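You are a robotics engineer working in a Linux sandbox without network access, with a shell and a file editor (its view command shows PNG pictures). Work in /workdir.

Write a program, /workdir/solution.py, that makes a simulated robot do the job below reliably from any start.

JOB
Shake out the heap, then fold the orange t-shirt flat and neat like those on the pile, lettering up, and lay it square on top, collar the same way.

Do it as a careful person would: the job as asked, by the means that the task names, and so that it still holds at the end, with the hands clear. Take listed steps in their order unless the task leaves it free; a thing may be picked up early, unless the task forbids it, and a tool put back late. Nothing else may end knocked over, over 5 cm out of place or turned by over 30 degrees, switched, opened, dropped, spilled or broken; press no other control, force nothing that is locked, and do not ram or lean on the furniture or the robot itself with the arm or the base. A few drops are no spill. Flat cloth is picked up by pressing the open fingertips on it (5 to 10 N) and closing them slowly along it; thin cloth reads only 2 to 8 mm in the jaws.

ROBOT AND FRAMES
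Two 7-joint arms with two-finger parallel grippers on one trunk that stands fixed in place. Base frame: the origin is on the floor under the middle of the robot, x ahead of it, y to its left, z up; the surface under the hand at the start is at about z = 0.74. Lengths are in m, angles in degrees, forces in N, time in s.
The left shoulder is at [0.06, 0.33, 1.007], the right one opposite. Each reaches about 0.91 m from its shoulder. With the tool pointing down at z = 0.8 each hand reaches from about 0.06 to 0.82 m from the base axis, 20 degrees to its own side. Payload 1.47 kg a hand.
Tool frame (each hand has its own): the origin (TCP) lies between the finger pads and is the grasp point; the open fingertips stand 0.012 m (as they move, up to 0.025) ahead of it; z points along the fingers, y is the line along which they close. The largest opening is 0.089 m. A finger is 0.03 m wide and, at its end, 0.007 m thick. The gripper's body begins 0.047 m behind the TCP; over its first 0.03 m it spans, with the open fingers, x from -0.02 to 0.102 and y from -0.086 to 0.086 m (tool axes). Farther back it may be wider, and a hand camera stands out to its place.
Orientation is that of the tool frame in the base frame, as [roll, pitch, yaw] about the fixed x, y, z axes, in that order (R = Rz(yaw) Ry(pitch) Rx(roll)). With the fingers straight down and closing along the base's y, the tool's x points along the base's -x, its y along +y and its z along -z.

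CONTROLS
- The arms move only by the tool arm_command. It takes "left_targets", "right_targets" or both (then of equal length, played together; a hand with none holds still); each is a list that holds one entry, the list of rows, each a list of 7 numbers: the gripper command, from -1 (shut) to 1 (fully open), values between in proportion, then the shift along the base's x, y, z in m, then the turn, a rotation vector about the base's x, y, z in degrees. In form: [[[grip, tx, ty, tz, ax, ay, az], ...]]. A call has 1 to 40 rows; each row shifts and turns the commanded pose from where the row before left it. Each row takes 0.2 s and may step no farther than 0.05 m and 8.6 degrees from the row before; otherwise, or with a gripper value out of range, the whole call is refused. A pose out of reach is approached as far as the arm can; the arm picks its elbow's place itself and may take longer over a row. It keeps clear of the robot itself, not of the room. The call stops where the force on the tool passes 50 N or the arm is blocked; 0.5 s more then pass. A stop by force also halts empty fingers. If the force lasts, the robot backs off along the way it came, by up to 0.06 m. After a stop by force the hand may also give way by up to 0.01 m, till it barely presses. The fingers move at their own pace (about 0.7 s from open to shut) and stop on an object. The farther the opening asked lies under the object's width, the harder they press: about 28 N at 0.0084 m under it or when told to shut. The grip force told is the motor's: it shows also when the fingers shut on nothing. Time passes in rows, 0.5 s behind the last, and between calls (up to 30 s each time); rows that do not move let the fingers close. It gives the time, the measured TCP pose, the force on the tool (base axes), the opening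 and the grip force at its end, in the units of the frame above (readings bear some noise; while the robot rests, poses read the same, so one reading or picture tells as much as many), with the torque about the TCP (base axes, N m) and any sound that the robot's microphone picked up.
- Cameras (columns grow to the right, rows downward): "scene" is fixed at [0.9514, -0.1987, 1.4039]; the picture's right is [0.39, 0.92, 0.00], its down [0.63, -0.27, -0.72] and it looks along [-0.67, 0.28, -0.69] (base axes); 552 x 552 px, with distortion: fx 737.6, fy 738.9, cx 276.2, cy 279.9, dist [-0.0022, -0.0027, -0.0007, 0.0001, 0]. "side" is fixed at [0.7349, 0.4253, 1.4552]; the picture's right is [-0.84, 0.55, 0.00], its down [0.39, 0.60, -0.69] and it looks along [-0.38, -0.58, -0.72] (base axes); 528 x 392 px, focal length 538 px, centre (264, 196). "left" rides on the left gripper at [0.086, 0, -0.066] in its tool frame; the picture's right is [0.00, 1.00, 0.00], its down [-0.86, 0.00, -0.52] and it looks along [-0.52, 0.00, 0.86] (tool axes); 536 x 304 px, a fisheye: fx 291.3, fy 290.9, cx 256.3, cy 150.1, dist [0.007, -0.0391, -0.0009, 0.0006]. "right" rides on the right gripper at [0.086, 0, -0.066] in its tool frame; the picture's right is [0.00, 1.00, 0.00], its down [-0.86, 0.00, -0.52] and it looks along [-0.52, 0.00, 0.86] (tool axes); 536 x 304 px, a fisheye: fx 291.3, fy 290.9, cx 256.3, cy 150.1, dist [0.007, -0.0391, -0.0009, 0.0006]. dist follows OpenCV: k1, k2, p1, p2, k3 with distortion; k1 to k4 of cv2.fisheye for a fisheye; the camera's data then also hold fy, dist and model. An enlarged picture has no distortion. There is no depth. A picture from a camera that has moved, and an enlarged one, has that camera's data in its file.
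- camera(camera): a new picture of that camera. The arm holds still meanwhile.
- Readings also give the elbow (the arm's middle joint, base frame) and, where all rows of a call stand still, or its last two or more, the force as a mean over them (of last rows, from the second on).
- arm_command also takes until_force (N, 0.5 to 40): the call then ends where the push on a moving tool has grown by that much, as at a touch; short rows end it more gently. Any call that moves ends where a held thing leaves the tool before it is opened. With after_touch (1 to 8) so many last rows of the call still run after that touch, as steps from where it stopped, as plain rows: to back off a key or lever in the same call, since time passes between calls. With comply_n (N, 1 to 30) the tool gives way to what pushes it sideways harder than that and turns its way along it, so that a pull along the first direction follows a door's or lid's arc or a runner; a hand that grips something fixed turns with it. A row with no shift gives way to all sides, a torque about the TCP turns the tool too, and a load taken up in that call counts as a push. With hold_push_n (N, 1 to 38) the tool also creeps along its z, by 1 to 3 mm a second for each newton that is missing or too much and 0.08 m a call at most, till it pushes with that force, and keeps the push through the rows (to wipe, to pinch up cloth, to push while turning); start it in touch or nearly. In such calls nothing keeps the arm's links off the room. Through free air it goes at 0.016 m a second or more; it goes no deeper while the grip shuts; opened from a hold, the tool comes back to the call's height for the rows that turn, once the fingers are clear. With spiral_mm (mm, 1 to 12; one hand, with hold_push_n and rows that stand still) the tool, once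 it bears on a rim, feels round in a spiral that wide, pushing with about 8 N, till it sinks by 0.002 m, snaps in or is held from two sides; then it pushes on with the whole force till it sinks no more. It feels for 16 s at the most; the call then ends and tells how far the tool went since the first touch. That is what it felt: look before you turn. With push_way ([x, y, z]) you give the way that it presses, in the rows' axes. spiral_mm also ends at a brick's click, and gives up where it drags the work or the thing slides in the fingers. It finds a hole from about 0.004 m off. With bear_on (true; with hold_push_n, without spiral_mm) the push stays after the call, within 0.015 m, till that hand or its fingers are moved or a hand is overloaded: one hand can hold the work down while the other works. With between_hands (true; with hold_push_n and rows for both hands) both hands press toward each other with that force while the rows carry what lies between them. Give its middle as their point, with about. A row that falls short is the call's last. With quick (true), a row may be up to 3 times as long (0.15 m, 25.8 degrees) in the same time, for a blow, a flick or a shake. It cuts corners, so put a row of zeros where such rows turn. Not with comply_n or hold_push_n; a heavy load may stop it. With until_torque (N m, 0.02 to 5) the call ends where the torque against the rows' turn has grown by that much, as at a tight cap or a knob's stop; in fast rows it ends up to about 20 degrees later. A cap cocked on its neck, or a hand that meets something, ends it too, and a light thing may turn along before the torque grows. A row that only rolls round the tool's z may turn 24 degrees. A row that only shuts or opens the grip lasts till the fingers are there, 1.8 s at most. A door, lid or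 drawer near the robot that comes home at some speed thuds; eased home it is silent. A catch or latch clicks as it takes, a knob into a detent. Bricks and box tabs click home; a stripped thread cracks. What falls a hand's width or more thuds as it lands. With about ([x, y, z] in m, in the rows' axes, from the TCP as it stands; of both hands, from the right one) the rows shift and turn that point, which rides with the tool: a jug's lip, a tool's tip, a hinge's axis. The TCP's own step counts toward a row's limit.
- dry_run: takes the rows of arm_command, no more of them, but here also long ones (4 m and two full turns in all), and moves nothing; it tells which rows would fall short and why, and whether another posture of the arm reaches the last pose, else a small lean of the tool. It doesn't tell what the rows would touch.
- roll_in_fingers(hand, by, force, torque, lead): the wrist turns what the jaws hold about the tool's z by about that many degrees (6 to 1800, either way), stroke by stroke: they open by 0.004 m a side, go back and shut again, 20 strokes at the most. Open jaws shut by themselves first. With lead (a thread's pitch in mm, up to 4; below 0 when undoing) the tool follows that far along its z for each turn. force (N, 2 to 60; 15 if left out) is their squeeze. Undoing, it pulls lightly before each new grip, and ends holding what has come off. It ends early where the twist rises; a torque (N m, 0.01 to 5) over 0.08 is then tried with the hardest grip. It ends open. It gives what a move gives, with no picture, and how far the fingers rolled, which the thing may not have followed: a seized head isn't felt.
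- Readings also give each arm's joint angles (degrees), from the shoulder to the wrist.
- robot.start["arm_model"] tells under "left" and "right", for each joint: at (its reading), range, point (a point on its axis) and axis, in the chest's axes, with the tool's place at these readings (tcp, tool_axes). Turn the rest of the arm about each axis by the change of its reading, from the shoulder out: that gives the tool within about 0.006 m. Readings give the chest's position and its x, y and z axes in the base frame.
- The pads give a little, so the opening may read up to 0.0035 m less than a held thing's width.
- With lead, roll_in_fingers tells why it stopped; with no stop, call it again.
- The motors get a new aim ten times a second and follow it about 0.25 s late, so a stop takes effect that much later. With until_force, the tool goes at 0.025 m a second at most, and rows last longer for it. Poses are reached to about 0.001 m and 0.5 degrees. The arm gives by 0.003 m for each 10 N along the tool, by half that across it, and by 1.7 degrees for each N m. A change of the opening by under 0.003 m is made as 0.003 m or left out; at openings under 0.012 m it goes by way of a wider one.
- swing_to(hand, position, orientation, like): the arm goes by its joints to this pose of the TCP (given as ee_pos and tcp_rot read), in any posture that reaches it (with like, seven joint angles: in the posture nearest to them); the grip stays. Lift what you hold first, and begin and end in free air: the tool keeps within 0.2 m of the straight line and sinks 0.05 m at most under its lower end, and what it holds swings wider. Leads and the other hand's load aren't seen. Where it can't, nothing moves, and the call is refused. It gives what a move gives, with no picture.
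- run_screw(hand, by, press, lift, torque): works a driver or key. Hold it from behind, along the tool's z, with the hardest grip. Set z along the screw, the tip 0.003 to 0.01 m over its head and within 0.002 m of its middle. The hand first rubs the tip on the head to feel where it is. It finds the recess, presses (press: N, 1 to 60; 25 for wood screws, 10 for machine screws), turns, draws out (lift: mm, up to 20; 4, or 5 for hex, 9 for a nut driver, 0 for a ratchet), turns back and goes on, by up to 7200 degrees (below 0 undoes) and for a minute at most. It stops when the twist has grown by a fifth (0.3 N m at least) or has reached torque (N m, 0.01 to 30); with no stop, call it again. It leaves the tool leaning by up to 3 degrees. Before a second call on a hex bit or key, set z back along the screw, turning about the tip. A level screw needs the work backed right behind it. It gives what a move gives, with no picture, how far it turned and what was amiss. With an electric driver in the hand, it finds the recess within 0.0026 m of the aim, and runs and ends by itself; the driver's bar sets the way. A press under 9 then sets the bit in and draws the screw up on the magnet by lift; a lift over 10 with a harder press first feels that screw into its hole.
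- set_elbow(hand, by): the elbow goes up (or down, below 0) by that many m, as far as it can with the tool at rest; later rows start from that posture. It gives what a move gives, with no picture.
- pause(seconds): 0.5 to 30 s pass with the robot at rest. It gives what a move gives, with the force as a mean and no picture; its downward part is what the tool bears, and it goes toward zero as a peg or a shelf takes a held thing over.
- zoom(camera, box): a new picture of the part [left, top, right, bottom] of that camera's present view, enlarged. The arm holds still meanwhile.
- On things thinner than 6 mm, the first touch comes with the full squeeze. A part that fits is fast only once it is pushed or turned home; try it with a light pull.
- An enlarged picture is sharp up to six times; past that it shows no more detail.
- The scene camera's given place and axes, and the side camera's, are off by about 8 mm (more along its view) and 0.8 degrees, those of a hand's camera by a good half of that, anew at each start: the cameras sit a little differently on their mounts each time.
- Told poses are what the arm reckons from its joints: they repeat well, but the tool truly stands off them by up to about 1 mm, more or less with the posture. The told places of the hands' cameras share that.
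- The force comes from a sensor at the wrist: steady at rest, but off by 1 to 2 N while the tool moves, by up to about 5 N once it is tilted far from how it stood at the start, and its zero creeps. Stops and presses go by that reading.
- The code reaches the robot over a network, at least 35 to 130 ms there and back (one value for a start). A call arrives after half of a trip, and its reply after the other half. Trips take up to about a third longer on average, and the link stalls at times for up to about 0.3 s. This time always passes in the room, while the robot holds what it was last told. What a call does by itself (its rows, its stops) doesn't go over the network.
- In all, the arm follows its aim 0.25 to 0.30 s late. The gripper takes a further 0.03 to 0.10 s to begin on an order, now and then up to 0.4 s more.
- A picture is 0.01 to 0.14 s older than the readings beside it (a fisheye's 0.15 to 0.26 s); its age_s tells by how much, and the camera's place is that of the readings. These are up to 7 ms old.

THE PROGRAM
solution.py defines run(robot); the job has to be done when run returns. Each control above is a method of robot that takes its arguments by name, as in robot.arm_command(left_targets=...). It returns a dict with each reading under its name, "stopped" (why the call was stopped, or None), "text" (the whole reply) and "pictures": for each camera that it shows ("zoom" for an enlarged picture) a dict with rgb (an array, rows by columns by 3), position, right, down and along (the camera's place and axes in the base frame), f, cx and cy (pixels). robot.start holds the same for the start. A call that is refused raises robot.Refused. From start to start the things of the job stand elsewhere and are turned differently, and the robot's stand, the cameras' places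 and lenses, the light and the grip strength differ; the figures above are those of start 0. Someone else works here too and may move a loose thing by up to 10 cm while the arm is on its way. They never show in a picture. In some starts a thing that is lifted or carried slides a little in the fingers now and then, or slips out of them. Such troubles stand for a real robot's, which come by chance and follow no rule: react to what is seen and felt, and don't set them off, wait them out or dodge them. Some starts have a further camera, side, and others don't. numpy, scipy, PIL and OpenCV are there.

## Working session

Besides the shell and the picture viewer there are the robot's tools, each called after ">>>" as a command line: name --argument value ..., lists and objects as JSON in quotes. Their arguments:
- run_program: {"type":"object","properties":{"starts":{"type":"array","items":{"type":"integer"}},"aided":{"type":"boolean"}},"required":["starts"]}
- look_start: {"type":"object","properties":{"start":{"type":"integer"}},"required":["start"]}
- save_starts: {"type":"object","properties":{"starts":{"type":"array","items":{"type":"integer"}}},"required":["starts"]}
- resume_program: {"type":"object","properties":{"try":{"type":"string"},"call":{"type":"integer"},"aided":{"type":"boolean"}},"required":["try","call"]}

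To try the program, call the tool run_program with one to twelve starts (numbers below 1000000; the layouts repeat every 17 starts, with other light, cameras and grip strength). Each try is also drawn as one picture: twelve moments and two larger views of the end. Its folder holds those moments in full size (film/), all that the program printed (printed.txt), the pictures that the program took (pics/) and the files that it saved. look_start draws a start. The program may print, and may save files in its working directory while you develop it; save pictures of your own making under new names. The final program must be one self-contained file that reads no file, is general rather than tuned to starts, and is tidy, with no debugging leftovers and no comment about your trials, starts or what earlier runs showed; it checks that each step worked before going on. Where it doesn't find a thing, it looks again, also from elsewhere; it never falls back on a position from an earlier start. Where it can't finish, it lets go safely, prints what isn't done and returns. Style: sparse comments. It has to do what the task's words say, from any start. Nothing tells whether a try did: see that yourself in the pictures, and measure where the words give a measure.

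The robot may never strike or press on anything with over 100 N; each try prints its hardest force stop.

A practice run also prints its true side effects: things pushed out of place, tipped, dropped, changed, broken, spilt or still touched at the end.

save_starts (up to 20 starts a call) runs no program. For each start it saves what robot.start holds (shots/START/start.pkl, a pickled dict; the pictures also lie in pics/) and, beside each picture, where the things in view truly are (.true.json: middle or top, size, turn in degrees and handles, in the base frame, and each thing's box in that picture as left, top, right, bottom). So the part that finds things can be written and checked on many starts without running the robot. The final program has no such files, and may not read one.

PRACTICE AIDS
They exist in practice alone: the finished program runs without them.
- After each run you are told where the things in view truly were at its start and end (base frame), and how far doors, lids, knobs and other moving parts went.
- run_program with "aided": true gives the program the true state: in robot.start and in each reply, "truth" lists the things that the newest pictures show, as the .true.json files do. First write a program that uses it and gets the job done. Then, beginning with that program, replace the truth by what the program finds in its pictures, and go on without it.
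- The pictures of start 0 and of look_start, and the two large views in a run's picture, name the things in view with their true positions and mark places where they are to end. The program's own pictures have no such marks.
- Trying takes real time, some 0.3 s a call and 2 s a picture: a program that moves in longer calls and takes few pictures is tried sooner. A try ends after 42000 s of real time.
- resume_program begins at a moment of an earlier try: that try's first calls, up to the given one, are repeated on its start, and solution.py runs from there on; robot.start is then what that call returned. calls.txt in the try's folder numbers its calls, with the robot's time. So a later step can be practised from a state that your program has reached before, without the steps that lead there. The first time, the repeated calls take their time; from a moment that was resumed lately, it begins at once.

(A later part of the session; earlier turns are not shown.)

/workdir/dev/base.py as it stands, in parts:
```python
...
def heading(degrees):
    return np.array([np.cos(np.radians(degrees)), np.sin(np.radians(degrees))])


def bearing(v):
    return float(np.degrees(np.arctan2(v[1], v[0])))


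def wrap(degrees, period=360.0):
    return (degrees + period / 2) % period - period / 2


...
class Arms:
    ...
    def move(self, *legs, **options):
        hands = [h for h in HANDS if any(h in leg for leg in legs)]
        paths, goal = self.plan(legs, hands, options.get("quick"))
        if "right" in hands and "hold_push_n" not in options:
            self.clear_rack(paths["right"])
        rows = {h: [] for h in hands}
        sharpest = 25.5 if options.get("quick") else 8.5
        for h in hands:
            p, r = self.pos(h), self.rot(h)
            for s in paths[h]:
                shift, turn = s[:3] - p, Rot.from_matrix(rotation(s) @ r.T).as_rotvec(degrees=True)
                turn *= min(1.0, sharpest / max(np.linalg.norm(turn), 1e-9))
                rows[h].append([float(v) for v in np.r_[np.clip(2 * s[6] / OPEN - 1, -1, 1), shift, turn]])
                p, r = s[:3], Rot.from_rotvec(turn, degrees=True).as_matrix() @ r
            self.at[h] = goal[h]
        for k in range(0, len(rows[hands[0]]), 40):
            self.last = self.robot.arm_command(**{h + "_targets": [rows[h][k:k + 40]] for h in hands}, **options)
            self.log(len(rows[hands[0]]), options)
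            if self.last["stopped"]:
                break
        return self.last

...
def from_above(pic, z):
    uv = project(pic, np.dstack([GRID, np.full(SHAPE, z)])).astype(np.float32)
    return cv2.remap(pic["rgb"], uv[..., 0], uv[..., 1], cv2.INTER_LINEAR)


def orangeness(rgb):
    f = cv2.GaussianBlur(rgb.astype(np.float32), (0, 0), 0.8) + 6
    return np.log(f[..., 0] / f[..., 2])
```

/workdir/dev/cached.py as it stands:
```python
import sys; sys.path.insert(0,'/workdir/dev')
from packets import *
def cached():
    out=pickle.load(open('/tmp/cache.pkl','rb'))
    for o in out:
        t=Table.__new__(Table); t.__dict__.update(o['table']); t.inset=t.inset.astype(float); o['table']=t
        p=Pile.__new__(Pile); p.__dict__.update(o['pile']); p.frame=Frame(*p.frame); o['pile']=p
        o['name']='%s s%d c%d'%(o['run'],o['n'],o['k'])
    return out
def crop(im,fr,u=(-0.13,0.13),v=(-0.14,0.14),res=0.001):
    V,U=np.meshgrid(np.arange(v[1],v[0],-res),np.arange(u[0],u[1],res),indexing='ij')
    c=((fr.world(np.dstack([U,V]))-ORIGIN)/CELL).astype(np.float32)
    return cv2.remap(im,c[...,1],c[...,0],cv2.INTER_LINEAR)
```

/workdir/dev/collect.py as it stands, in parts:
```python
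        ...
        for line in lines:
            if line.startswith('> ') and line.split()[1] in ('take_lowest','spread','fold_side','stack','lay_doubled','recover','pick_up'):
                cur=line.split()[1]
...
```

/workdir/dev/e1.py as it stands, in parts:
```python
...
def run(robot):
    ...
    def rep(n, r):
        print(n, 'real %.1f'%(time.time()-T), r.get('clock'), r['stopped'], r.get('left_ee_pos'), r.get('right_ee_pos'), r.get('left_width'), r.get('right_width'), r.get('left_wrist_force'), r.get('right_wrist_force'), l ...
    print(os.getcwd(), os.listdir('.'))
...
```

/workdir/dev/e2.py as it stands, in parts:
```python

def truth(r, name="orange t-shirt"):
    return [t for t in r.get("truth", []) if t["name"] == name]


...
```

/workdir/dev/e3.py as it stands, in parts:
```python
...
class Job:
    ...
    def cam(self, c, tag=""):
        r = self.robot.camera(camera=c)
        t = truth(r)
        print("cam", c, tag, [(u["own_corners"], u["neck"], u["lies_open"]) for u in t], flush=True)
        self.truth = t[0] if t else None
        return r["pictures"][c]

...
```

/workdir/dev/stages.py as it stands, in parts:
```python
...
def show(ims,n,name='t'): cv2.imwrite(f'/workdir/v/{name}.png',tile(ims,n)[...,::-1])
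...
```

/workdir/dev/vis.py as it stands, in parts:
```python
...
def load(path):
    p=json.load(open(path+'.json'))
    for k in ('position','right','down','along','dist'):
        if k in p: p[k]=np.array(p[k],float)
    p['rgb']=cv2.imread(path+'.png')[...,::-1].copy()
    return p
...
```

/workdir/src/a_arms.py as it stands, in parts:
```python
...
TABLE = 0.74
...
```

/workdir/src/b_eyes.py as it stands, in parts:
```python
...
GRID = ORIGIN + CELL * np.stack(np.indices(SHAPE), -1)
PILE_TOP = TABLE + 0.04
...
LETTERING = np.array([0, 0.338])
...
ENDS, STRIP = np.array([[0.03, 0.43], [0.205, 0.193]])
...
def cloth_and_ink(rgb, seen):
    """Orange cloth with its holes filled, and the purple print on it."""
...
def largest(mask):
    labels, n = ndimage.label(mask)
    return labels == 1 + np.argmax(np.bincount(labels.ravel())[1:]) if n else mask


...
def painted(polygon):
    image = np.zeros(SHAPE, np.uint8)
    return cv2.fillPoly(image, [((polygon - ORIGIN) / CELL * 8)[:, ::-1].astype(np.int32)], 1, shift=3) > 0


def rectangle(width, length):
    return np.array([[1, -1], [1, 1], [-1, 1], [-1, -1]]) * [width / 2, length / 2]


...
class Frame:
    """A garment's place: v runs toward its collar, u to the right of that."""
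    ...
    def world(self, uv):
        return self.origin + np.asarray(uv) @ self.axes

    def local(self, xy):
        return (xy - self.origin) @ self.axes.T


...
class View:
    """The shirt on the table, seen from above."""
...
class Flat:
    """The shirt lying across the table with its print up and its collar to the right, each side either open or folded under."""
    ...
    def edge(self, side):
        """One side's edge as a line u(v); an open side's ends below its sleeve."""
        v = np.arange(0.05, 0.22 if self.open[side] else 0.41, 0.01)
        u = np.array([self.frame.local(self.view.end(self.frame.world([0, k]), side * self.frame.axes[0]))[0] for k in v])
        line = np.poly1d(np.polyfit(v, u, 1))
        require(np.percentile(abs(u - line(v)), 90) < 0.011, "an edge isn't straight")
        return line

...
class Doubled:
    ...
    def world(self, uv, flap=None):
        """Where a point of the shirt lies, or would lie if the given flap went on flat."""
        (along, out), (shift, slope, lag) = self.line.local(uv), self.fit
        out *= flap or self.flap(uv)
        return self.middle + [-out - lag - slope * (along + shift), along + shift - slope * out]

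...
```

View /workdir/v/t.png

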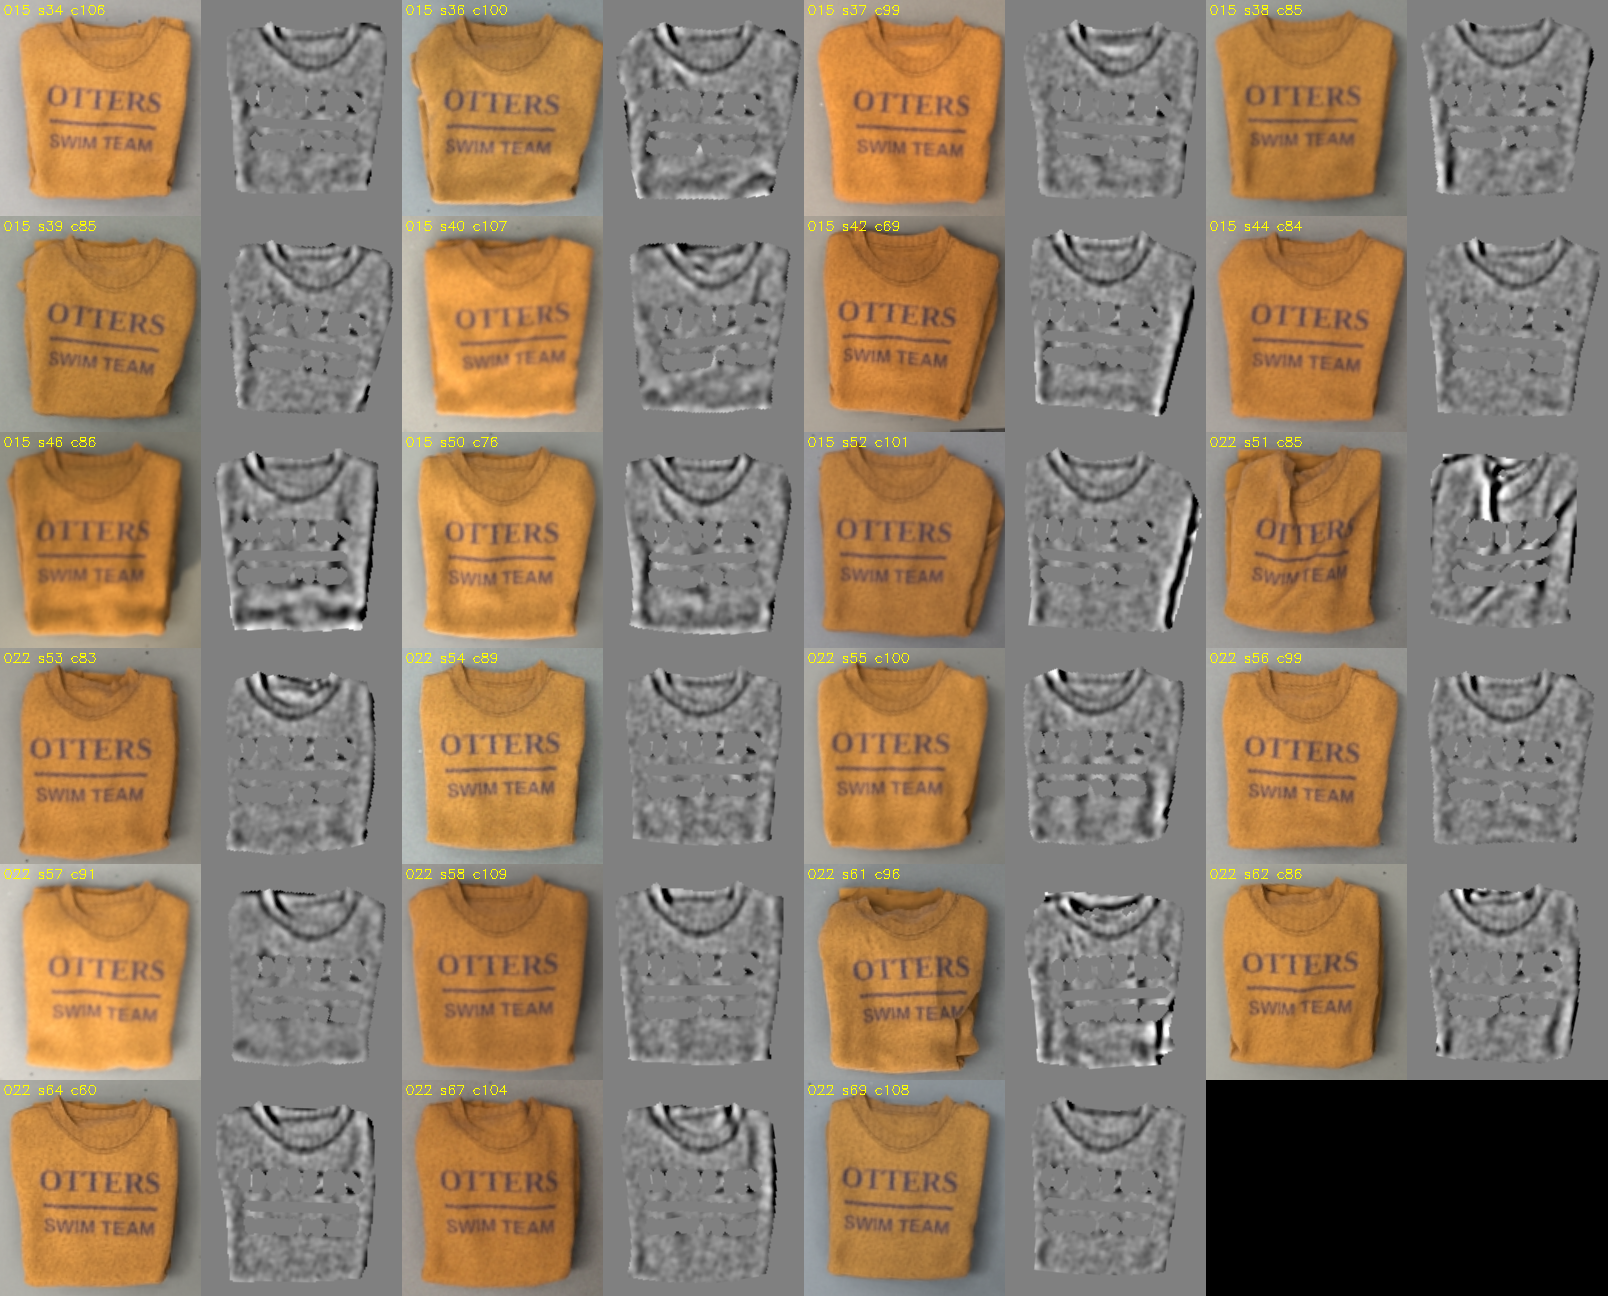

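```bash
cd /workdir; cat > /tmp/w2.py <<'EOF'
import sys; sys.path.insert(0,'/workdir/dev')
from cached import *
def relief(rgb,cloth,ink):
    plain=(ndimage.binary_erosion(cloth,iterations=3)&~ndimage.binary_dilation(ink,iterations=2)).astype(np.float32)
    shade=np.log(rgb[...,:2].sum(-1,dtype=np.float32)+8)*plain
    fine,coarse=(cv2.GaussianBlur(shade,(0,0),s)/(cv2.GaussianBlur(plain,(0,0),s)+1e-6) for s in (1.5,5))
    return (fine-coarse)*plain
ims=[]
for o in cached():
    if o['kind']!='fold_side': continue
    v=View(o['pic'],o['table'],o['pile'])
    try: f=Flat(v)
    except Trouble as t: print(o['name'],t); continue
    if any(f.open.values()) != (sys.argv[1]=='1'): continue
    rgb,seen=from_above(o['pic'],TABLE+0.004)
    r=relief(rgb,v.cloth,v.ink)
    w=0.2 if sys.argv[1]=='1' else 0.125
    k=dict(u=(-w,w),v=(-0.01,0.49),res=0.0018)
    a=crop(rgb,f.frame,**k); b=crop(np.clip(128+r*1000,0,255).astype(np.uint8),f.frame,**k)
    im=np.hstack([a,np.dstack([b]*3)]); cv2.putText(im,o['name'],(3,14),0,0.45,(255,255,0),1); ims.append(im)
show(ims,int(sys.argv[2]))
EOF
python /tmp/w2.py 2 6
```

```text
(no output)
```

View /workdir/v/t.png

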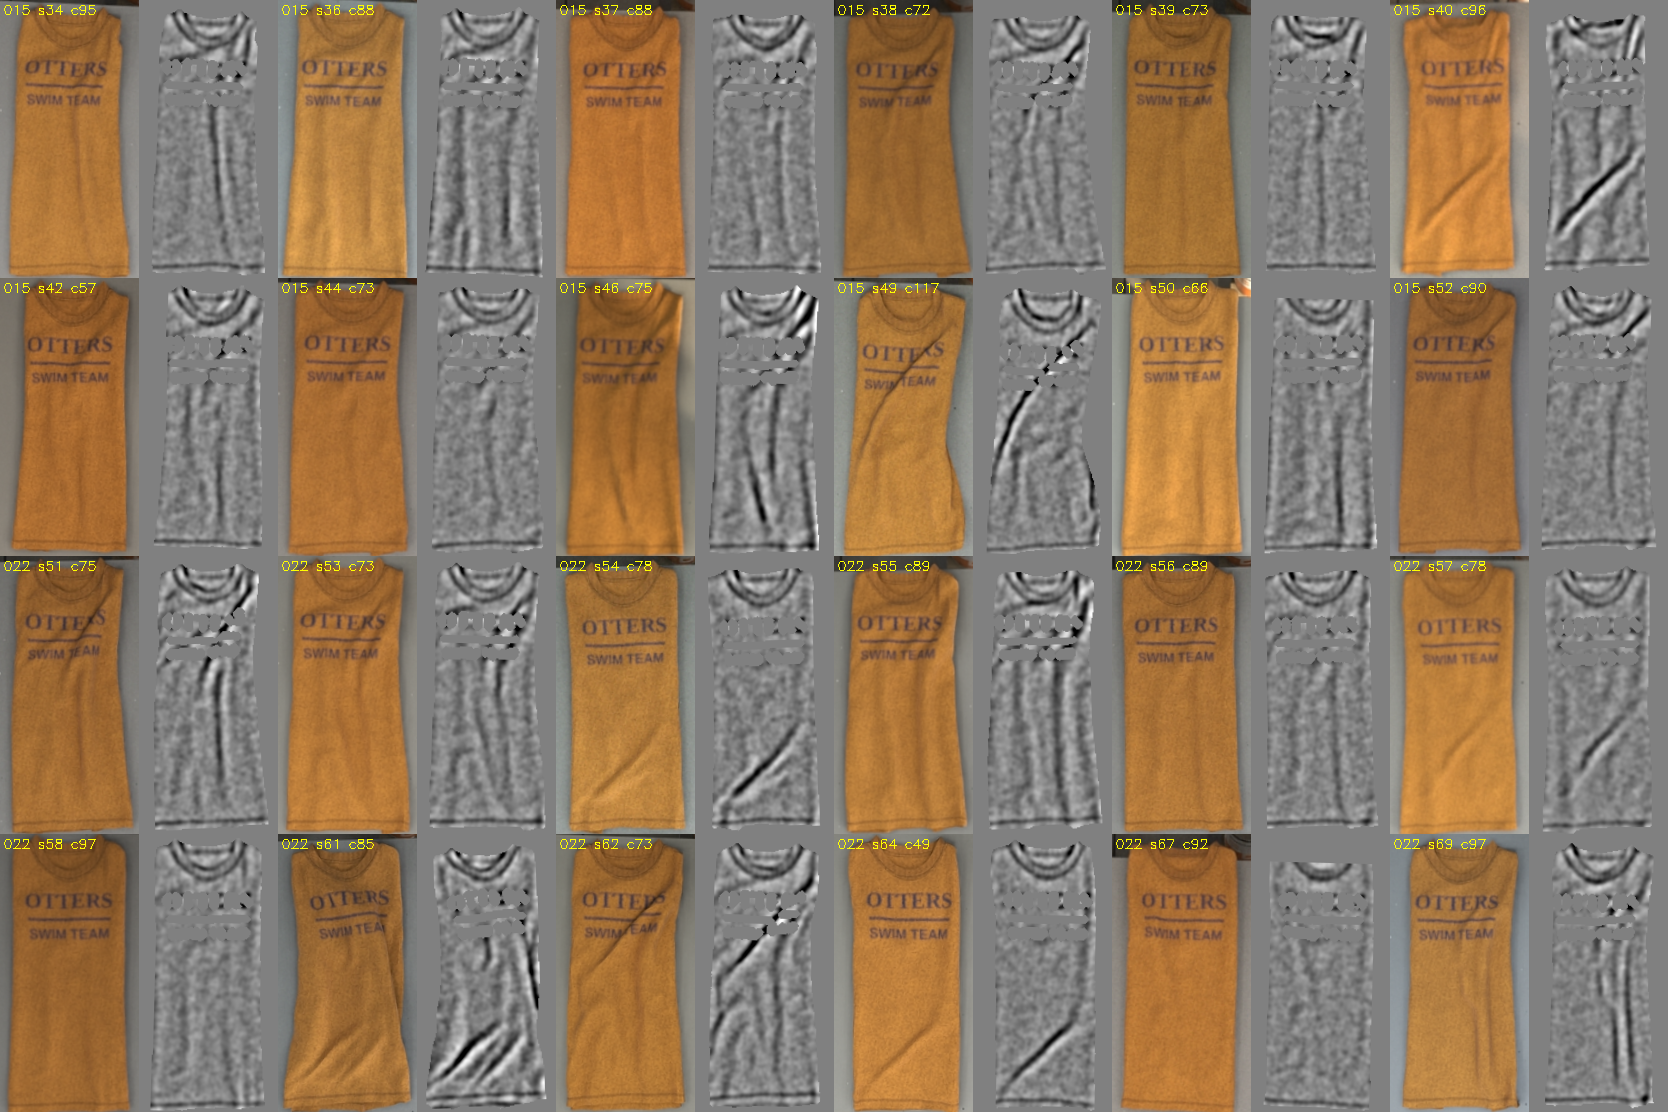

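```bash
cd /workdir; cat > /tmp/w3.py <<'EOF'
import sys; sys.path.insert(0,'/workdir/dev')
from cached import *
def relief(rgb,cloth,ink,s=(1.2,4)):
    plain=(ndimage.binary_erosion(cloth,iterations=3)&~ndimage.binary_dilation(ink,iterations=2)).astype(np.float32)
    shade=np.log(rgb[...,:2].sum(-1,dtype=np.float32)+8)*plain
    fine,coarse=(cv2.GaussianBlur(shade,(0,0),s)/(cv2.GaussianBlur(plain,(0,0),s)+1e-6) for s in s)
    return (fine-coarse)*plain,plain>0
def turn_of(letters): return wrap(bearing(np.linalg.eigh(np.cov(letters.T))[1][:, 1]), 180)
C=cached()
print([u for u in C[-1]['truth'] if u['name']=='orange t-shirt'])
for o in C:
    if o['kind']=='packet':
        rgb,seen=from_above(o['pic'],PILE_TOP+0.02)
        cloth,ink=cloth_and_ink(rgb,seen&(o['table'].inset>-0.02)); cloth=largest(cloth)
        r,plain=relief(rgb,cloth,ink)
        fr=o['pile'].frame
        L=fr.local(GRID[ink]); L=L[(abs(L)<[0.13,0.075]).all(1)]
        mid=np.percentile(L,[1.5,98.5],axis=0); t=turn_of(L)
        own=Frame(fr.world(mid.mean(0)),fr.angle+t); uv=own.local(GRID)
        L2=own.local(fr.world(L)); size=np.ptp(np.percentile(L2,[1.5,98.5],axis=0),axis=0)
        zone=plain&(abs(uv[...,0])<0.078)&(uv[...,1]>-0.085)&(uv[...,1]<0.058)
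        zone2=plain&(abs(uv[...,0])<0.078)&(uv[...,1]>-0.085)&(uv[...,1]<0.058)&ndimage.binary_erosion(cloth,iterations=8)
        tr=[u for u in o['truth'] if u['name']=='orange t-shirt'][0]
        print(o['name'],'P','print',np.round(size*1000),'turn %.1f'%t,'rms %.3f'%r[zone].std(),'p99 %.3f'%np.percentile(abs(r[zone]),99),'p99 %.3f'%np.percentile(abs(r[zone2]),99),'n>.06',(abs(r[zone])>0.06).sum(),'n>.08',(abs(r[zone])>0.08).sum(),tr['top_z'],tr['lies_open'])
for o in C:
    if o['kind']!='fold_side': continue
    v=View(o['pic'],o['table'],o['pile'])
    try: f=Flat(v)
    except Trouble as t: print(o['name'],t); continue
    L=f.frame.local(GRID[v.ink]); L=L[(abs(L-LETTERING)<[0.115,0.075]).all(1)]
    try: e=[f.edge(s) for s in (1,-1)]
    except Trouble as t: print(o['name'],t); continue
    ax=-np.degrees((e[0]+e[1]).coeffs[0]/2)
    print(o['name'],'first' if any(f.open.values()) else 'STRIP','print',np.round(np.ptp(f.letters,axis=0)*1000),'turn %.1f'%(turn_of(L)-ax),'collar-print %.0f'%(1000*(f.collar-f.letters[:,0].mean())), *(['collar off %.0f'%(1000*((e[0]+e[1])(0.43)/2-f.collar)),'print off %.0f'%(1000*((e[0]+e[1])(0.338)/2-f.letters[:,0].mean())),'w',np.round((e[0]-e[1])(ENDS)*1000)] if not any(f.open.values()) else []))
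EOF
python /tmp/w3.py
```

```text
[{'name': 'orange t-shirt', 'centre': [0.504, 0.409, 0.796], 'corners': [[0.395, 0.498, 0.788], [0.405, 0.314, 0.797], [0.629, 0.322, 0.784], [0.611, 0.514, 0.798]], 'top_z': 0.817, 'own_corners': [[0.61, 0.441, 0.789], [0.633, 0.331, 0.788], [0.544, 0.455, 0.797], [0.544, 0.412, 0.792]], 'lies_open': 0.26, 'neck': [0.618, 0.42, 0.787]}]
015 s34 c106 P print [140.  75.] turn -1.6 rms 0.022 p99 0.082 p99 0.082 n>.06 91 n>.08 43 0.82 0.27
015 s36 c100 P print [141.  78.] turn 0.4 rms 0.026 p99 0.082 p99 0.082 n>.06 125 n>.08 39 0.826 0.29
015 s37 c99 P print [142.  76.] turn -2.2 rms 0.022 p99 0.074 p99 0.075 n>.06 60 n>.08 32 0.823 0.29
015 s38 c85 P print [141.  74.] turn 1.1 rms 0.027 p99 0.103 p99 0.103 n>.06 162 n>.08 87 0.818 0.28
015 s39 c85 P print [144.  75.] turn -6.7 rms 0.023 p99 0.084 p99 0.085 n>.06 95 n>.08 41 0.827 0.27
015 s40 c107 P print [138.  75.] turn 6.7 rms 0.024 p99 0.073 p99 0.071 n>.06 87 n>.08 15 0.823 0.26
015 s42 c69 P print [144.  74.] turn -4.1 rms 0.025 p99 0.081 p99 0.082 n>.06 114 n>.08 37 0.823 0.28
015 s44 c84 P print [143.  77.] turn -1.7 rms 0.020 p99 0.080 p99 0.080 n>.06 53 n>.08 34 0.822 0.27
015 s46 c86 P print [138.  78.] turn 2.9 rms 0.037 p99 0.112 p99 0.113 n>.06 338 n>.08 149 0.815 0.27
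015 s50 c76 P print [138.  79.] turn 3.7 rms 0.031 p99 0.102 p99 0.102 n>.06 197 n>.08 87 0.819 0.28
015 s52 c101 P print [140.  77.] turn 0.0 rms 0.023 p99 0.080 p99 0.080 n>.06 86 n>.08 36 0.818 0.3
022 s51 c85 P print [130.  87.] turn 11.2 rms 0.042 p99 0.152 p99 0.154 n>.06 367 n>.08 198 0.835 0.23
022 s53 c83 P print [148.  79.] turn 1.7 rms 0.020 p99 0.077 p99 0.078 n>.06 54 n>.08 31 0.826 0.25
022 s54 c89 P print [146.  77.] turn 2.3 rms 0.023 p99 0.080 p99 0.080 n>.06 80 n>.08 34 0.82 0.28
022 s55 c100 P print [144.  77.] turn 0.8 rms 0.028 p99 0.083 p99 0.084 n>.06 113 n>.08 40 0.82 0.28
022 s56 c99 P print [141.  74.] turn -4.2 rms 0.022 p99 0.085 p99 0.086 n>.06 58 n>.08 39 0.822 0.28
022 s57 c91 P print [141.  75.] turn -2.1 rms 0.019 p99 0.071 p99 0.071 n>.06 70 n>.08 22 0.824 0.27
022 s58 c109 P print [147.  77.] turn 2.9 rms 0.021 p99 0.075 p99 0.075 n>.06 52 n>.08 30 0.82 0.28
022 s61 c96 P print [142.  78.] turn 2.3 rms 0.045 p99 0.177 p99 0.158 n>.06 341 n>.08 196 0.828 0.25
022 s62 c86 P print [141.  75.] turn 1.3 rms 0.027 p99 0.094 p99 0.094 n>.06 165 n>.08 69 0.824 0.26
022 s64 c60 P print [146.  77.] turn -0.8 rms 0.022 p99 0.081 p99 0.081 n>.06 64 n>.08 37 0.821 0.27
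022 s67 c104 P print [144.  77.] turn 0.1 rms 0.020 p99 0.074 p99 0.074 n>.06 56 n>.08 28 0.824 0.26
022 s69 c108 P print [140.  79.] turn 0.9 rms 0.019 p99 0.069 p99 0.070 n>.06 51 n>.08 29 0.817 0.26
015 s34 c86 first print [143.  77.] turn 3.6 collar-print -6
015 s34 c95 STRIP print [137.  75.] turn 3.9 collar-print 13 collar off -8 print off 5 w [209. 179.]
015 s36 c81 first print [140.  80.] turn 4.7 collar-print -12
015 s36 c88 STRIP print [143.  78.] turn 1.5 collar-print 12 collar off -0 print off 10 w [218. 181.]
015 s37 c81 first print [140.  77.] turn 3.6 collar-print -6
015 s37 c88 STRIP print [140.  75.] turn 3.1 collar-print 4 collar off -3 print off 1 w [208. 193.]
015 s38 c65 first print [145.  76.] turn 5.0 collar-print -5
015 s38 c72 STRIP print [138.  75.] turn 3.1 collar-print 12 collar off -10 print off 4 w [212. 177.]
015 s39 c66 first print [142.  77.] turn 5.0 collar-print -4
015 s39 c73 STRIP print [138.  76.] turn -0.0 collar-print 14 collar off -10 print off 6 w [204. 177.]
015 s40 c89 first print [141.  71.] turn 3.8 collar-print 11
015 s40 c96 STRIP print [140.  76.] turn 4.3 collar-print 1 collar off -8 print off -7 w [192. 180.]
015 s42 c50 first print [145.  77.] turn 3.7 collar-print -5
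015 s42 c57 STRIP print [142.  77.] turn 3.7 collar-print 3 collar off 8 print off 9 w [200. 174.]
015 s44 c66 first print [146.  79.] turn 4.8 collar-print -8
015 s44 c73 STRIP print [146.  77.] turn 2.0 collar-print 8 collar off -10 print off -1 w [211. 180.]
015 s46 c66 first print [144.  80.] turn 4.2 collar-print -6
015 s46 c75 STRIP print [140.  77.] turn 5.5 collar-print 8 collar off 1 print off 8 w [202. 179.]
015 s49 c93 an edge isn't straight
015 s49 c101 first print [135.  82.] turn 11.4 collar-print 0
015 s49 c108 first print [144.  77.] turn 0.0 collar-print 0
015 s49 c117 an edge isn't straight
015 s50 c50 first print [144.  80.] turn 7.5 collar-print -10
015 s50 c58 first print [144.  78.] turn 3.8 collar-print -6
015 s50 c66 STRIP print [142.  77.] turn 2.8 collar-print -6 collar off 12 print off 4 w [209. 188.]
015 s52 c81 first print [141.  78.] turn 5.0 collar-print -7
015 s52 c90 STRIP print [137.  78.] turn 4.2 collar-print 12 collar off -1 print off 10 w [214. 184.]
022 s51 c66 first print [145.  79.] turn 3.6 collar-print -3
022 s51 c75 STRIP print [136.  81.] turn 5.0 collar-print 10 collar off -8 print off 3 w [214. 178.]
022 s53 c65 first print [144.  77.] turn 3.0 collar-print -4
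022 s53 c73 STRIP print [142.  76.] turn 2.3 collar-print 12 collar off -5 print off 8 w [220. 183.]
022 s54 c71 first print [142.  76.] turn 1.7 collar-print 3
022 s54 c78 STRIP print [140.  78.] turn 4.3 collar-print -3 collar off 0 print off -1 w [200. 193.]
022 s55 c82 first print [144.  77.] turn 3.0 collar-print 1
022 s55 c89 STRIP print [142.  74.] turn 3.8 collar-print 9 collar off -3 print off 6 w [215. 180.]
022 s56 c82 first print [142.  77.] turn 4.0 collar-print -5
022 s56 c89 STRIP print [140.  75.] turn 3.7 collar-print 3 collar off 1 print off 6 w [205. 198.]
022 s57 c71 first print [140.  75.] turn 5.3 collar-print 5
022 s57 c78 STRIP print [140.  78.] turn 2.9 collar-print -3 collar off 3 print off 0 w [202. 193.]
022 s58 c82 first print [144.  79.] turn 8.3 collar-print -2
022 s58 c89 first print [145.  78.] turn 1.5 collar-print -7
022 s58 c97 STRIP print [147.  77.] turn 1.9 collar-print -1 collar off 3 print off 1 w [211. 198.]
022 s61 c78 first print [139.  77.] turn 10.3 collar-print 1
022 s61 c85 STRIP print [133.  79.] turn 9.4 collar-print -9 collar off 10 print off 1 w [209. 184.]
022 s62 c66 first print [141.  77.] turn 2.5 collar-print -7
022 s62 c73 STRIP print [140.  77.] turn 7.1 collar-print 9 collar off -7 print off 2 w [208. 186.]
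022 s64 c42 first print [143.  78.] turn 3.2 collar-print -8
022 s64 c49 STRIP print [142.  79.] turn 2.2 collar-print -5 collar off 0 print off -4 w [190. 195.]
022 s67 c85 first print [144.  76.] turn 2.8 collar-print -4
022 s67 c92 STRIP print [143.  79.] turn 0.7 collar-print 1 collar off -1 print off -2 w [200. 199.]
022 s69 c90 first print [143.  77.] turn 1.7 collar-print -5
022 s69 c97 STRIP print [140.  75.] turn 2.7 collar-print 12 collar off -2 print off 9 w [199. 178.]
```

```bash
cd /workdir; cat > /tmp/w4.py <<'EOF'
import sys; sys.path.insert(0,'/workdir/dev')
from cached import *
C=cached()
for a,o in zip(C,C[1:]):
    if o['kind']!='fold_side' or a['kind']!='fold_side' or a['n']!=o['n']: continue
    v=View(o['pic'],o['table'],o['pile']); va=View(a['pic'],a['table'],a['pile'])
    try:
        f=Flat(v); fa=Flat(va); e=[f.edge(s) for s in (1,-1)]
    except Trouble as t: continue
    if any(f.open.values()): continue
    calls,dump,pics,log=load(o['run'],o['n'])
    seq=[(kw,r) for name,kw,r in calls[a['k']:o['k']] if name=='arm_command']
    i=next(i for i,(kw,r) in enumerate(seq) if 'hold_push_n' in kw)
    p,q=seq[i][1],seq[i+1][1]
    side=1 if fa.open[1] else -1
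    # edges in world x at shoulder & hem
    ex=lambda f,s,vv: f.frame.world([f.edge(s)(vv),vv])[0]
    print(o['name'],'side',side,'w',np.round((e[0]-e[1])(ENDS)*1000),
      'grip',np.round(np.array(p['right_ee_pos'][:2]),3),'wR %.1f->%.1f'%(p['right_width']*1000,q['right_width']*1000),
      'fold beyond grip: hem %.0f sh %.0f'%(-side*1000*(ex(f,side,0.03)-p['left_ee_pos'][0]),-side*1000*(ex(f,side,0.43)-p['right_ee_pos'][0])),
      'other edge moved: hem %.0f sh %.0f'%tuple(-side*1000*(ex(f,-side,vv)-ex(fa,-side,vv)) for vv in (0.03,0.43)),
      'grip from other edge %.0f'%(-side*1000*(p['right_ee_pos'][0]-ex(fa,-side,0.43))),'fR',q['right_wrist_force'],'edge %.3f'%o['table'].right,'dt %.1f'%(q['clock']-p['clock']), 'rot',q['right_tcp_rot'])
EOF
python /tmp/w4.py
```

```text
015 s34 c95 side 1 w [209. 179.] grip [ 0.482 -0.215] wR 4.0->4.0 fold beyond grip: hem 19 sh 11 other edge moved: hem 5 sh 19 grip from other edge 187 fR [0.6, -0.4, 0.3] edge -0.268 dt 4.0 rot [-167.2, -0.1, -86.3]
015 s36 c88 side 1 w [218. 181.] grip [ 0.48  -0.214] wR 4.8->4.4 fold beyond grip: hem 22 sh 16 other edge moved: hem 0 sh 14 grip from other edge 178 fR [0.7, 0.3, -0.2] edge -0.268 dt 3.5 rot [-167.1, 0.2, -87.0]
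015 s37 c88 side 1 w [208. 193.] grip [ 0.476 -0.229] wR 3.5->3.5 fold beyond grip: hem 20 sh 18 other edge moved: hem 7 sh 11 grip from other edge 186 fR [0.8, 0.5, 0.1] edge -0.266 dt 3.6 rot [-167.3, -0.3, -87.6]
015 s38 c72 side 1 w [212. 177.] grip [ 0.472 -0.232] wR 3.6->3.6 fold beyond grip: hem 15 sh 11 other edge moved: hem -1 sh 23 grip from other edge 189 fR [0.0, 0.9, 0.4] edge -0.268 dt 3.3 rot [-168.0, -0.2, -87.8]
015 s39 c73 side 1 w [204. 177.] grip [ 0.48  -0.234] wR 4.0->4.0 fold beyond grip: hem 22 sh 12 other edge moved: hem 13 sh 24 grip from other edge 188 fR [0.3, 0.2, 0.2] edge -0.268 dt 4.0 rot [-167.2, -0.3, -87.0]
015 s40 c96 side -1 w [192. 180.] grip [ 0.611 -0.26 ] wR 4.8->4.4 fold beyond grip: hem 4 sh 6 other edge moved: hem 9 sh 9 grip from other edge 182 fR [-0.2, -0.1, 0.0] edge -0.318 dt 4.4 rot [157.7, 0.0, -92.4]
015 s42 c57 side 1 w [200. 174.] grip [ 0.477 -0.253] wR 4.0->3.6 fold beyond grip: hem 17 sh 16 other edge moved: hem 11 sh 23 grip from other edge 181 fR [0.8, 0.6, 0.4] edge -0.318 dt 3.3 rot [-166.7, 0.0, -88.0]
015 s44 c73 side 1 w [211. 180.] grip [ 0.48  -0.229] wR 4.1->4.1 fold beyond grip: hem 16 sh 7 other edge moved: hem -0 sh 16 grip from other edge 188 fR [0.2, 0.0, -0.1] edge -0.268 dt 4.1 rot [-167.1, 0.1, -87.6]
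015 s46 c75 side 1 w [202. 179.] grip [ 0.479 -0.216] wR 4.2->4.2 fold beyond grip: hem 13 sh 12 other edge moved: hem 6 sh 16 grip from other edge 183 fR [0.4, 0.1, 0.3] edge -0.268 dt 3.5 rot [-166.4, 0.0, -87.9]
015 s50 c66 side 1 w [209. 188.] grip [ 0.476 -0.24 ] wR 4.3->4.3 fold beyond grip: hem 26 sh 21 other edge moved: hem 10 sh 18 grip from other edge 184 fR [0.0, -0.3, 0.7] edge -0.266 dt 4.2 rot [-166.7, -0.1, -88.6]
015 s52 c90 side 1 w [214. 184.] grip [ 0.482 -0.207] wR 3.6->3.6 fold beyond grip: hem 18 sh 14 other edge moved: hem -1 sh 11 grip from other edge 181 fR [0.7, 0.0, 0.5] edge -0.270 dt 3.2 rot [-165.9, 0.0, -87.2]
022 s51 c75 side 1 w [214. 178.] grip [ 0.476 -0.228] wR 4.0->4.0 fold beyond grip: hem 14 sh 8 other edge moved: hem -4 sh 23 grip from other edge 193 fR [0.5, -0.2, 0.1] edge -0.272 dt 3.3 rot [-166.7, 0.0, -88.6]
022 s53 c73 side 1 w [220. 183.] grip [ 0.475 -0.211] wR 4.2->4.2 fold beyond grip: hem 21 sh 9 other edge moved: hem -4 sh 17 grip from other edge 191 fR [0.5, 0.0, 0.4] edge -0.268 dt 4.3 rot [-168.3, -0.1, -86.7]
022 s54 c78 side -1 w [200. 193.] grip [ 0.622 -0.232] wR 4.0->3.6 fold beyond grip: hem 10 sh 12 other edge moved: hem 8 sh 15 grip from other edge 196 fR [-0.7, 0.1, 0.0] edge -0.268 dt 3.5 rot [157.5, 0.0, -90.9]
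022 s55 c89 side 1 w [215. 180.] grip [ 0.472 -0.227] wR 4.0->4.0 fold beyond grip: hem 11 sh 10 other edge moved: hem -7 sh 25 grip from other edge 195 fR [0.4, 0.2, 0.6] edge -0.264 dt 3.5 rot [-167.1, -0.1, -89.2]
022 s56 c89 side 1 w [205. 198.] grip [ 0.464 -0.228] wR 4.3->4.3 fold beyond grip: hem 17 sh 19 other edge moved: hem 7 sh 13 grip from other edge 192 fR [-0.1, -0.8, 0.5] edge -0.264 dt 3.3 rot [-168.5, -0.2, -89.6]
022 s57 c78 side -1 w [202. 193.] grip [ 0.622 -0.262] wR 3.7->3.7 fold beyond grip: hem 11 sh 13 other edge moved: hem 6 sh 15 grip from other edge 195 fR [-0.4, 0.0, 0.0] edge -0.316 dt 4.1 rot [157.6, -0.2, -90.5]
022 s58 c97 side 1 w [211. 198.] grip [ 0.476 -0.269] wR 4.3->4.1 fold beyond grip: hem 19 sh 15 other edge moved: hem 4 sh 8 grip from other edge 191 fR [0.3, -0.4, 0.4] edge -0.322 dt 3.3 rot [-166.2, -0.1, -88.3]
022 s61 c85 side -1 w [209. 184.] grip [ 0.615 -0.214] wR 3.8->3.5 fold beyond grip: hem 5 sh -1 other edge moved: hem -6 sh 12 grip from other edge 197 fR [0.1, -0.2, -0.7] edge -0.266 dt 3.4 rot [157.9, 0.5, -92.5]
022 s62 c73 side 1 w [208. 186.] grip [ 0.473 -0.262] wR 3.8->3.8 fold beyond grip: hem 9 sh 5 other edge moved: hem -3 sh 10 grip from other edge 191 fR [0.4, -0.3, 0.0] edge -0.318 dt 3.2 rot [-167.7, 0.1, -87.3]
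022 s64 c49 side -1 w [190. 195.] grip [ 0.619 -0.207] wR 4.3->4.3 fold beyond grip: hem 6 sh 10 other edge moved: hem 13 sh 13 grip from other edge 198 fR [-0.3, -0.1, -0.8] edge -0.268 dt 3.7 rot [157.6, 0.1, -89.2]
022 s67 c92 side -1 w [200. 199.] grip [ 0.619 -0.239] wR 4.7->4.4 fold beyond grip: hem 12 sh 12 other edge moved: hem 11 sh 12 grip from other edge 198 fR [0.2, 0.2, -0.2] edge -0.264 dt 4.0 rot [157.6, 0.6, -89.3]
022 s69 c97 side 1 w [199. 178.] grip [ 0.473 -0.204] wR 4.0->4.0 fold beyond grip: hem 13 sh 12 other edge moved: hem 10 sh 22 grip from other edge 189 fR [0.2, 0.0, 0.1] edge -0.270 dt 3.3 rot [-168.1, -0.4, -87.5]
```

```bash
cd /workdir; python dev/collect.py 014 015 022 2>&1 | tail -1; cat > /tmp/w5.py <<'EOF'
import sys; sys.path.insert(0,'/workdir/dev')
from cached import *
def relief(rgb,plain,s=(1.2,4)):
    plain=plain.astype(np.float32)
    shade=np.log(rgb[...,:2].sum(-1,dtype=np.float32)+8)*plain
    fine,coarse=(cv2.GaussianBlur(shade,(0,0),s)/(cv2.GaussianBlur(plain,(0,0),s)+1e-6) for s in s)
    return (fine-coarse)*plain
def turn_of(letters): return wrap(bearing(np.linalg.eigh(np.cov(letters.T))[1][:, 1]), 180)
ims=[]
for o in cached():
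    if o['kind']=='packet':
        rgb,seen=from_above(o['pic'],PILE_TOP+0.012)
        cloth,ink=cloth_and_ink(rgb,seen&(o['table'].inset>-0.02)); cloth=largest(cloth)
        fr=o['pile'].frame
        L=fr.local(GRID[ink]); L=L[(abs(L)<[0.13,0.075]).all(1)]
        if len(L)<120: continue
        mid=np.percentile(L,[1.5,98.5],axis=0).mean(0); t=turn_of(L)
        own=Frame(fr.world(mid),fr.angle+t)
        zone=painted(own.world(rectangle(0.16,0.135)-[0,0.02]))&ndimage.binary_erosion(cloth,iterations=6)&~ndimage.binary_dilation(ink,iterations=2)
        tr=[u for u in o['truth'] if u['name']=='orange t-shirt'][0]
        neck=fr.local(np.array(tr['neck'][:2])); cen=fr.local(np.array(tr['centre'][:2]))
        out=[]
        for s in ((1.2,4),(1,2.5),(1.5,3),(2,5)):
            r=relief(rgb,zone,s); out.append('%.3f/%.3f'%(r[zone].std(),np.percentile(abs(r[zone]),99)))
        print(o['name'],*out,'| print u %3.0f turn %4.1f est %3.0f neck %3.0f  mid v %3.0f neck v %3.0f cen v %3.0f'%(mid[0]*1000,t,1000*(mid+0.13*heading(t+90))[0],neck[0]*1000,mid[1]*1000,neck[1]*1000,cen[1]*1000))
EOF
python /tmp/w5.py
```

```text
Counter({('015', 'fold_side'): 27, ('022', 'fold_side'): 25, ('015', 'spread'): 12, ('022', 'spread'): 12, ('022', 'packet'): 12, ('015', 'packet'): 11}) (536, 536, 3)
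015 s34 c106 0.021/0.072 0.016/0.060 0.013/0.044 0.018/0.054 | print u   4 turn -1.1 est   7 neck  16  mid v -13 neck v 107 cen v  -5
015 s36 c100 0.025/0.080 0.017/0.060 0.015/0.048 0.023/0.066 | print u  -2 turn  0.4 est  -3 neck   5  mid v -18 neck v 111 cen v  -7
015 s37 c99 0.022/0.078 0.016/0.063 0.013/0.048 0.019/0.058 | print u   8 turn -3.1 est  15 neck  16  mid v -21 neck v 110 cen v -10
015 s38 c85 0.025/0.086 0.018/0.067 0.015/0.052 0.022/0.069 | print u  -6 turn  1.4 est  -9 neck   1  mid v -10 neck v 116 cen v  -3
015 s39 c85 0.022/0.082 0.017/0.068 0.014/0.051 0.017/0.053 | print u   7 turn -6.1 est  20 neck  16  mid v -20 neck v 103 cen v  -7
015 s40 c107 0.023/0.068 0.016/0.053 0.014/0.043 0.021/0.052 | print u  12 turn  6.5 est  -3 neck  10  mid v -17 neck v 101 cen v  -7
015 s42 c69 0.023/0.076 0.017/0.061 0.014/0.047 0.020/0.057 | print u -11 turn -4.7 est  -0 neck  -8  mid v -14 neck v 115 cen v  -5
015 s44 c84 0.019/0.074 0.015/0.059 0.012/0.047 0.016/0.053 | print u   4 turn -1.4 est   7 neck  17  mid v -17 neck v 106 cen v  -6
015 s46 c86 0.036/0.109 0.021/0.068 0.021/0.064 0.035/0.107 | print u -11 turn  4.2 est -21 neck  -5  mid v -15 neck v 111 cen v  -6
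015 s50 c76 0.027/0.081 0.018/0.065 0.016/0.050 0.027/0.071 | print u  -2 turn  2.8 est  -8 neck  -3  mid v -18 neck v 111 cen v  -4
015 s52 c101 0.021/0.074 0.016/0.057 0.013/0.044 0.019/0.053 | print u -15 turn -0.7 est -14 neck  -8  mid v -14 neck v 113 cen v  -8
022 s51 c85 0.039/0.141 0.026/0.093 0.023/0.085 0.035/0.130 | print u  -3 turn 11.5 est -29 neck   5  mid v -15 neck v  87 cen v -11
022 s53 c83 0.020/0.080 0.015/0.061 0.012/0.049 0.017/0.053 | print u -14 turn  2.0 est -18 neck   2  mid v -18 neck v 103 cen v -13
022 s54 c89 0.023/0.082 0.017/0.064 0.014/0.048 0.021/0.063 | print u  -4 turn  2.8 est -10 neck  -5  mid v -11 neck v 112 cen v  -9
022 s55 c100 0.027/0.082 0.017/0.061 0.016/0.049 0.027/0.063 | print u -19 turn  1.1 est -21 neck  -1  mid v -10 neck v 113 cen v  -7
022 s56 c99 0.022/0.082 0.016/0.059 0.013/0.049 0.019/0.063 | print u  -7 turn -4.2 est   3 neck  -4  mid v -18 neck v 110 cen v  -8
022 s57 c91 0.018/0.070 0.013/0.055 0.011/0.042 0.016/0.053 | print u   7 turn -2.0 est  11 neck  10  mid v -23 neck v 103 cen v -14
022 s58 c109 0.020/0.071 0.015/0.059 0.012/0.044 0.017/0.046 | print u  -7 turn  1.6 est -11 neck  -8  mid v -18 neck v 111 cen v  -6
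022 s61 c96 0.045/0.180 0.035/0.147 0.028/0.111 0.036/0.121 | print u   8 turn  3.3 est   1 neck  -0  mid v -21 neck v  85 cen v -18
022 s62 c86 0.026/0.090 0.019/0.068 0.016/0.052 0.023/0.071 | print u  -9 turn  2.5 est -15 neck  -7  mid v -16 neck v 101 cen v  -9
022 s64 c60 0.021/0.085 0.017/0.073 0.013/0.053 0.017/0.056 | print u  -2 turn -1.6 est   2 neck   4  mid v -19 neck v 106 cen v  -8
022 s67 c104 0.019/0.068 0.014/0.057 0.011/0.042 0.016/0.052 | print u  -5 turn  1.1 est  -8 neck   2  mid v -18 neck v 108 cen v  -8
022 s69 c108 0.019/0.070 0.015/0.057 0.012/0.044 0.016/0.052 | print u  -7 turn  0.9 est  -9 neck  -1  mid v -16 neck v 106 cen v  -8
```

```bash
cd /workdir; cat > /tmp/w6.py <<'EOF'
import sys; sys.path.insert(0,'/workdir/dev')
from cached import *
def relief(rgb,plain,s=(1.2,4),w=(1,1,0)):
    plain=plain.astype(np.float32)
    shade=np.log(rgb@np.float32(w)+8)*plain
    fine,coarse=(cv2.GaussianBlur(shade,(0,0),s)/(cv2.GaussianBlur(plain,(0,0),s)+1e-6) for s in s)
    return (fine-coarse)*plain
ims=[]
for o in cached():
    if o['kind']=='packet':
        rgb,seen=from_above(o['pic'],PILE_TOP+0.012)
        cloth,ink=cloth_and_ink(rgb,seen&(o['table'].inset>-0.02)); cloth=largest(cloth)
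        fr=o['pile'].frame
        L=fr.local(GRID[ink]); L=L[(abs(L)<[0.13,0.075]).all(1)]
        mid=np.percentile(L,[1.5,98.5],axis=0).mean(0)
        out=[]
        orange=orangeness(rgb)
        base=painted(fr.world(mid+rectangle(0.16,0.135)-[0,0.02]))&ndimage.binary_erosion(cloth,iterations=6)
        for zone in (base&~ndimage.binary_dilation(ink,iterations=3), base&~ndimage.binary_dilation(ink,iterations=4),base&~painted(fr.world(mid+rectangle(0.17,0.1)))):
            for s in ((1,3),(1.5,4)):
                r=relief(rgb,zone,s); out.append('%.3f/%.3f'%(r[zone].std(),np.percentile(abs(r[zone]),99)))
            out.append('|')
        zone=base&~ndimage.binary_dilation(ink,iterations=3); r=relief(rgb,zone,(1,3))
        print(o['name'],*out)
        a=crop(rgb,o['pile'].frame,res=0.0013); b=crop(np.clip(128+r*1000,0,255).astype(np.uint8),o['pile'].frame,res=0.0013)
        im=np.hstack([a,np.dstack([b]*3)]); cv2.putText(im,o['name'],(3,14),0,0.45,(255,255,0),1); ims.append(im)
show(ims,4)
EOF
python /tmp/w6.py
```

```text
015 s34 c106 0.016/0.055 0.016/0.052 | 0.015/0.041 0.014/0.039 | 0.014/0.036 0.014/0.034 |
015 s36 c100 0.020/0.069 0.021/0.067 | 0.019/0.058 0.020/0.062 | 0.019/0.052 0.021/0.059 |
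015 s37 c99 0.017/0.052 0.017/0.059 | 0.015/0.040 0.015/0.042 | 0.014/0.035 0.014/0.033 |
015 s38 c85 0.023/0.092 0.023/0.088 | 0.023/0.099 0.023/0.089 | 0.024/0.101 0.024/0.093 |
015 s39 c85 0.018/0.076 0.016/0.068 | 0.016/0.056 0.014/0.048 | 0.014/0.040 0.014/0.036 |
015 s40 c107 0.017/0.055 0.019/0.055 | 0.017/0.047 0.018/0.050 | 0.016/0.044 0.019/0.049 |
015 s42 c69 0.018/0.057 0.018/0.056 | 0.017/0.050 0.016/0.048 | 0.014/0.036 0.014/0.034 |
015 s44 c84 0.016/0.057 0.015/0.052 | 0.014/0.034 0.012/0.034 | 0.011/0.028 0.011/0.027 |
015 s46 c86 0.026/0.079 0.031/0.089 | 0.025/0.071 0.029/0.080 | 0.024/0.061 0.030/0.069 |
015 s50 c76 0.022/0.068 0.024/0.067 | 0.020/0.059 0.022/0.065 | 0.019/0.052 0.021/0.055 |
015 s52 c101 0.017/0.052 0.016/0.051 | 0.015/0.045 0.014/0.042 | 0.013/0.041 0.013/0.038 |
022 s51 c85 0.030/0.110 0.031/0.124 | 0.027/0.098 0.028/0.106 | 0.022/0.061 0.023/0.059 |
022 s53 c83 0.016/0.055 0.016/0.055 | 0.015/0.042 0.014/0.039 | 0.013/0.033 0.014/0.036 |
022 s54 c89 0.018/0.066 0.018/0.060 | 0.016/0.041 0.016/0.039 | 0.015/0.039 0.015/0.037 |
022 s55 c100 0.019/0.056 0.022/0.055 | 0.018/0.051 0.021/0.054 | 0.017/0.042 0.020/0.043 |
022 s56 c99 0.017/0.046 0.017/0.048 | 0.015/0.039 0.015/0.038 | 0.015/0.041 0.015/0.040 |
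022 s57 c91 0.013/0.050 0.014/0.047 | 0.012/0.041 0.012/0.038 | 0.010/0.029 0.011/0.029 |
022 s58 c109 0.016/0.051 0.015/0.045 | 0.014/0.037 0.013/0.035 | 0.013/0.031 0.013/0.031 |
022 s61 c96 0.041/0.164 0.037/0.141 | 0.042/0.182 0.038/0.146 | 0.041/0.189 0.037/0.136 |
022 s62 c86 0.023/0.082 0.023/0.076 | 0.022/0.074 0.022/0.068 | 0.023/0.076 0.023/0.072 |
022 s64 c60 0.017/0.054 0.016/0.056 | 0.015/0.037 0.013/0.036 | 0.012/0.031 0.010/0.025 |
022 s67 c104 0.015/0.049 0.015/0.045 | 0.014/0.038 0.013/0.038 | 0.013/0.032 0.012/0.036 |
022 s69 c108 0.015/0.041 0.014/0.041 | 0.014/0.036 0.013/0.038 | 0.013/0.034 0.013/0.036 |
```

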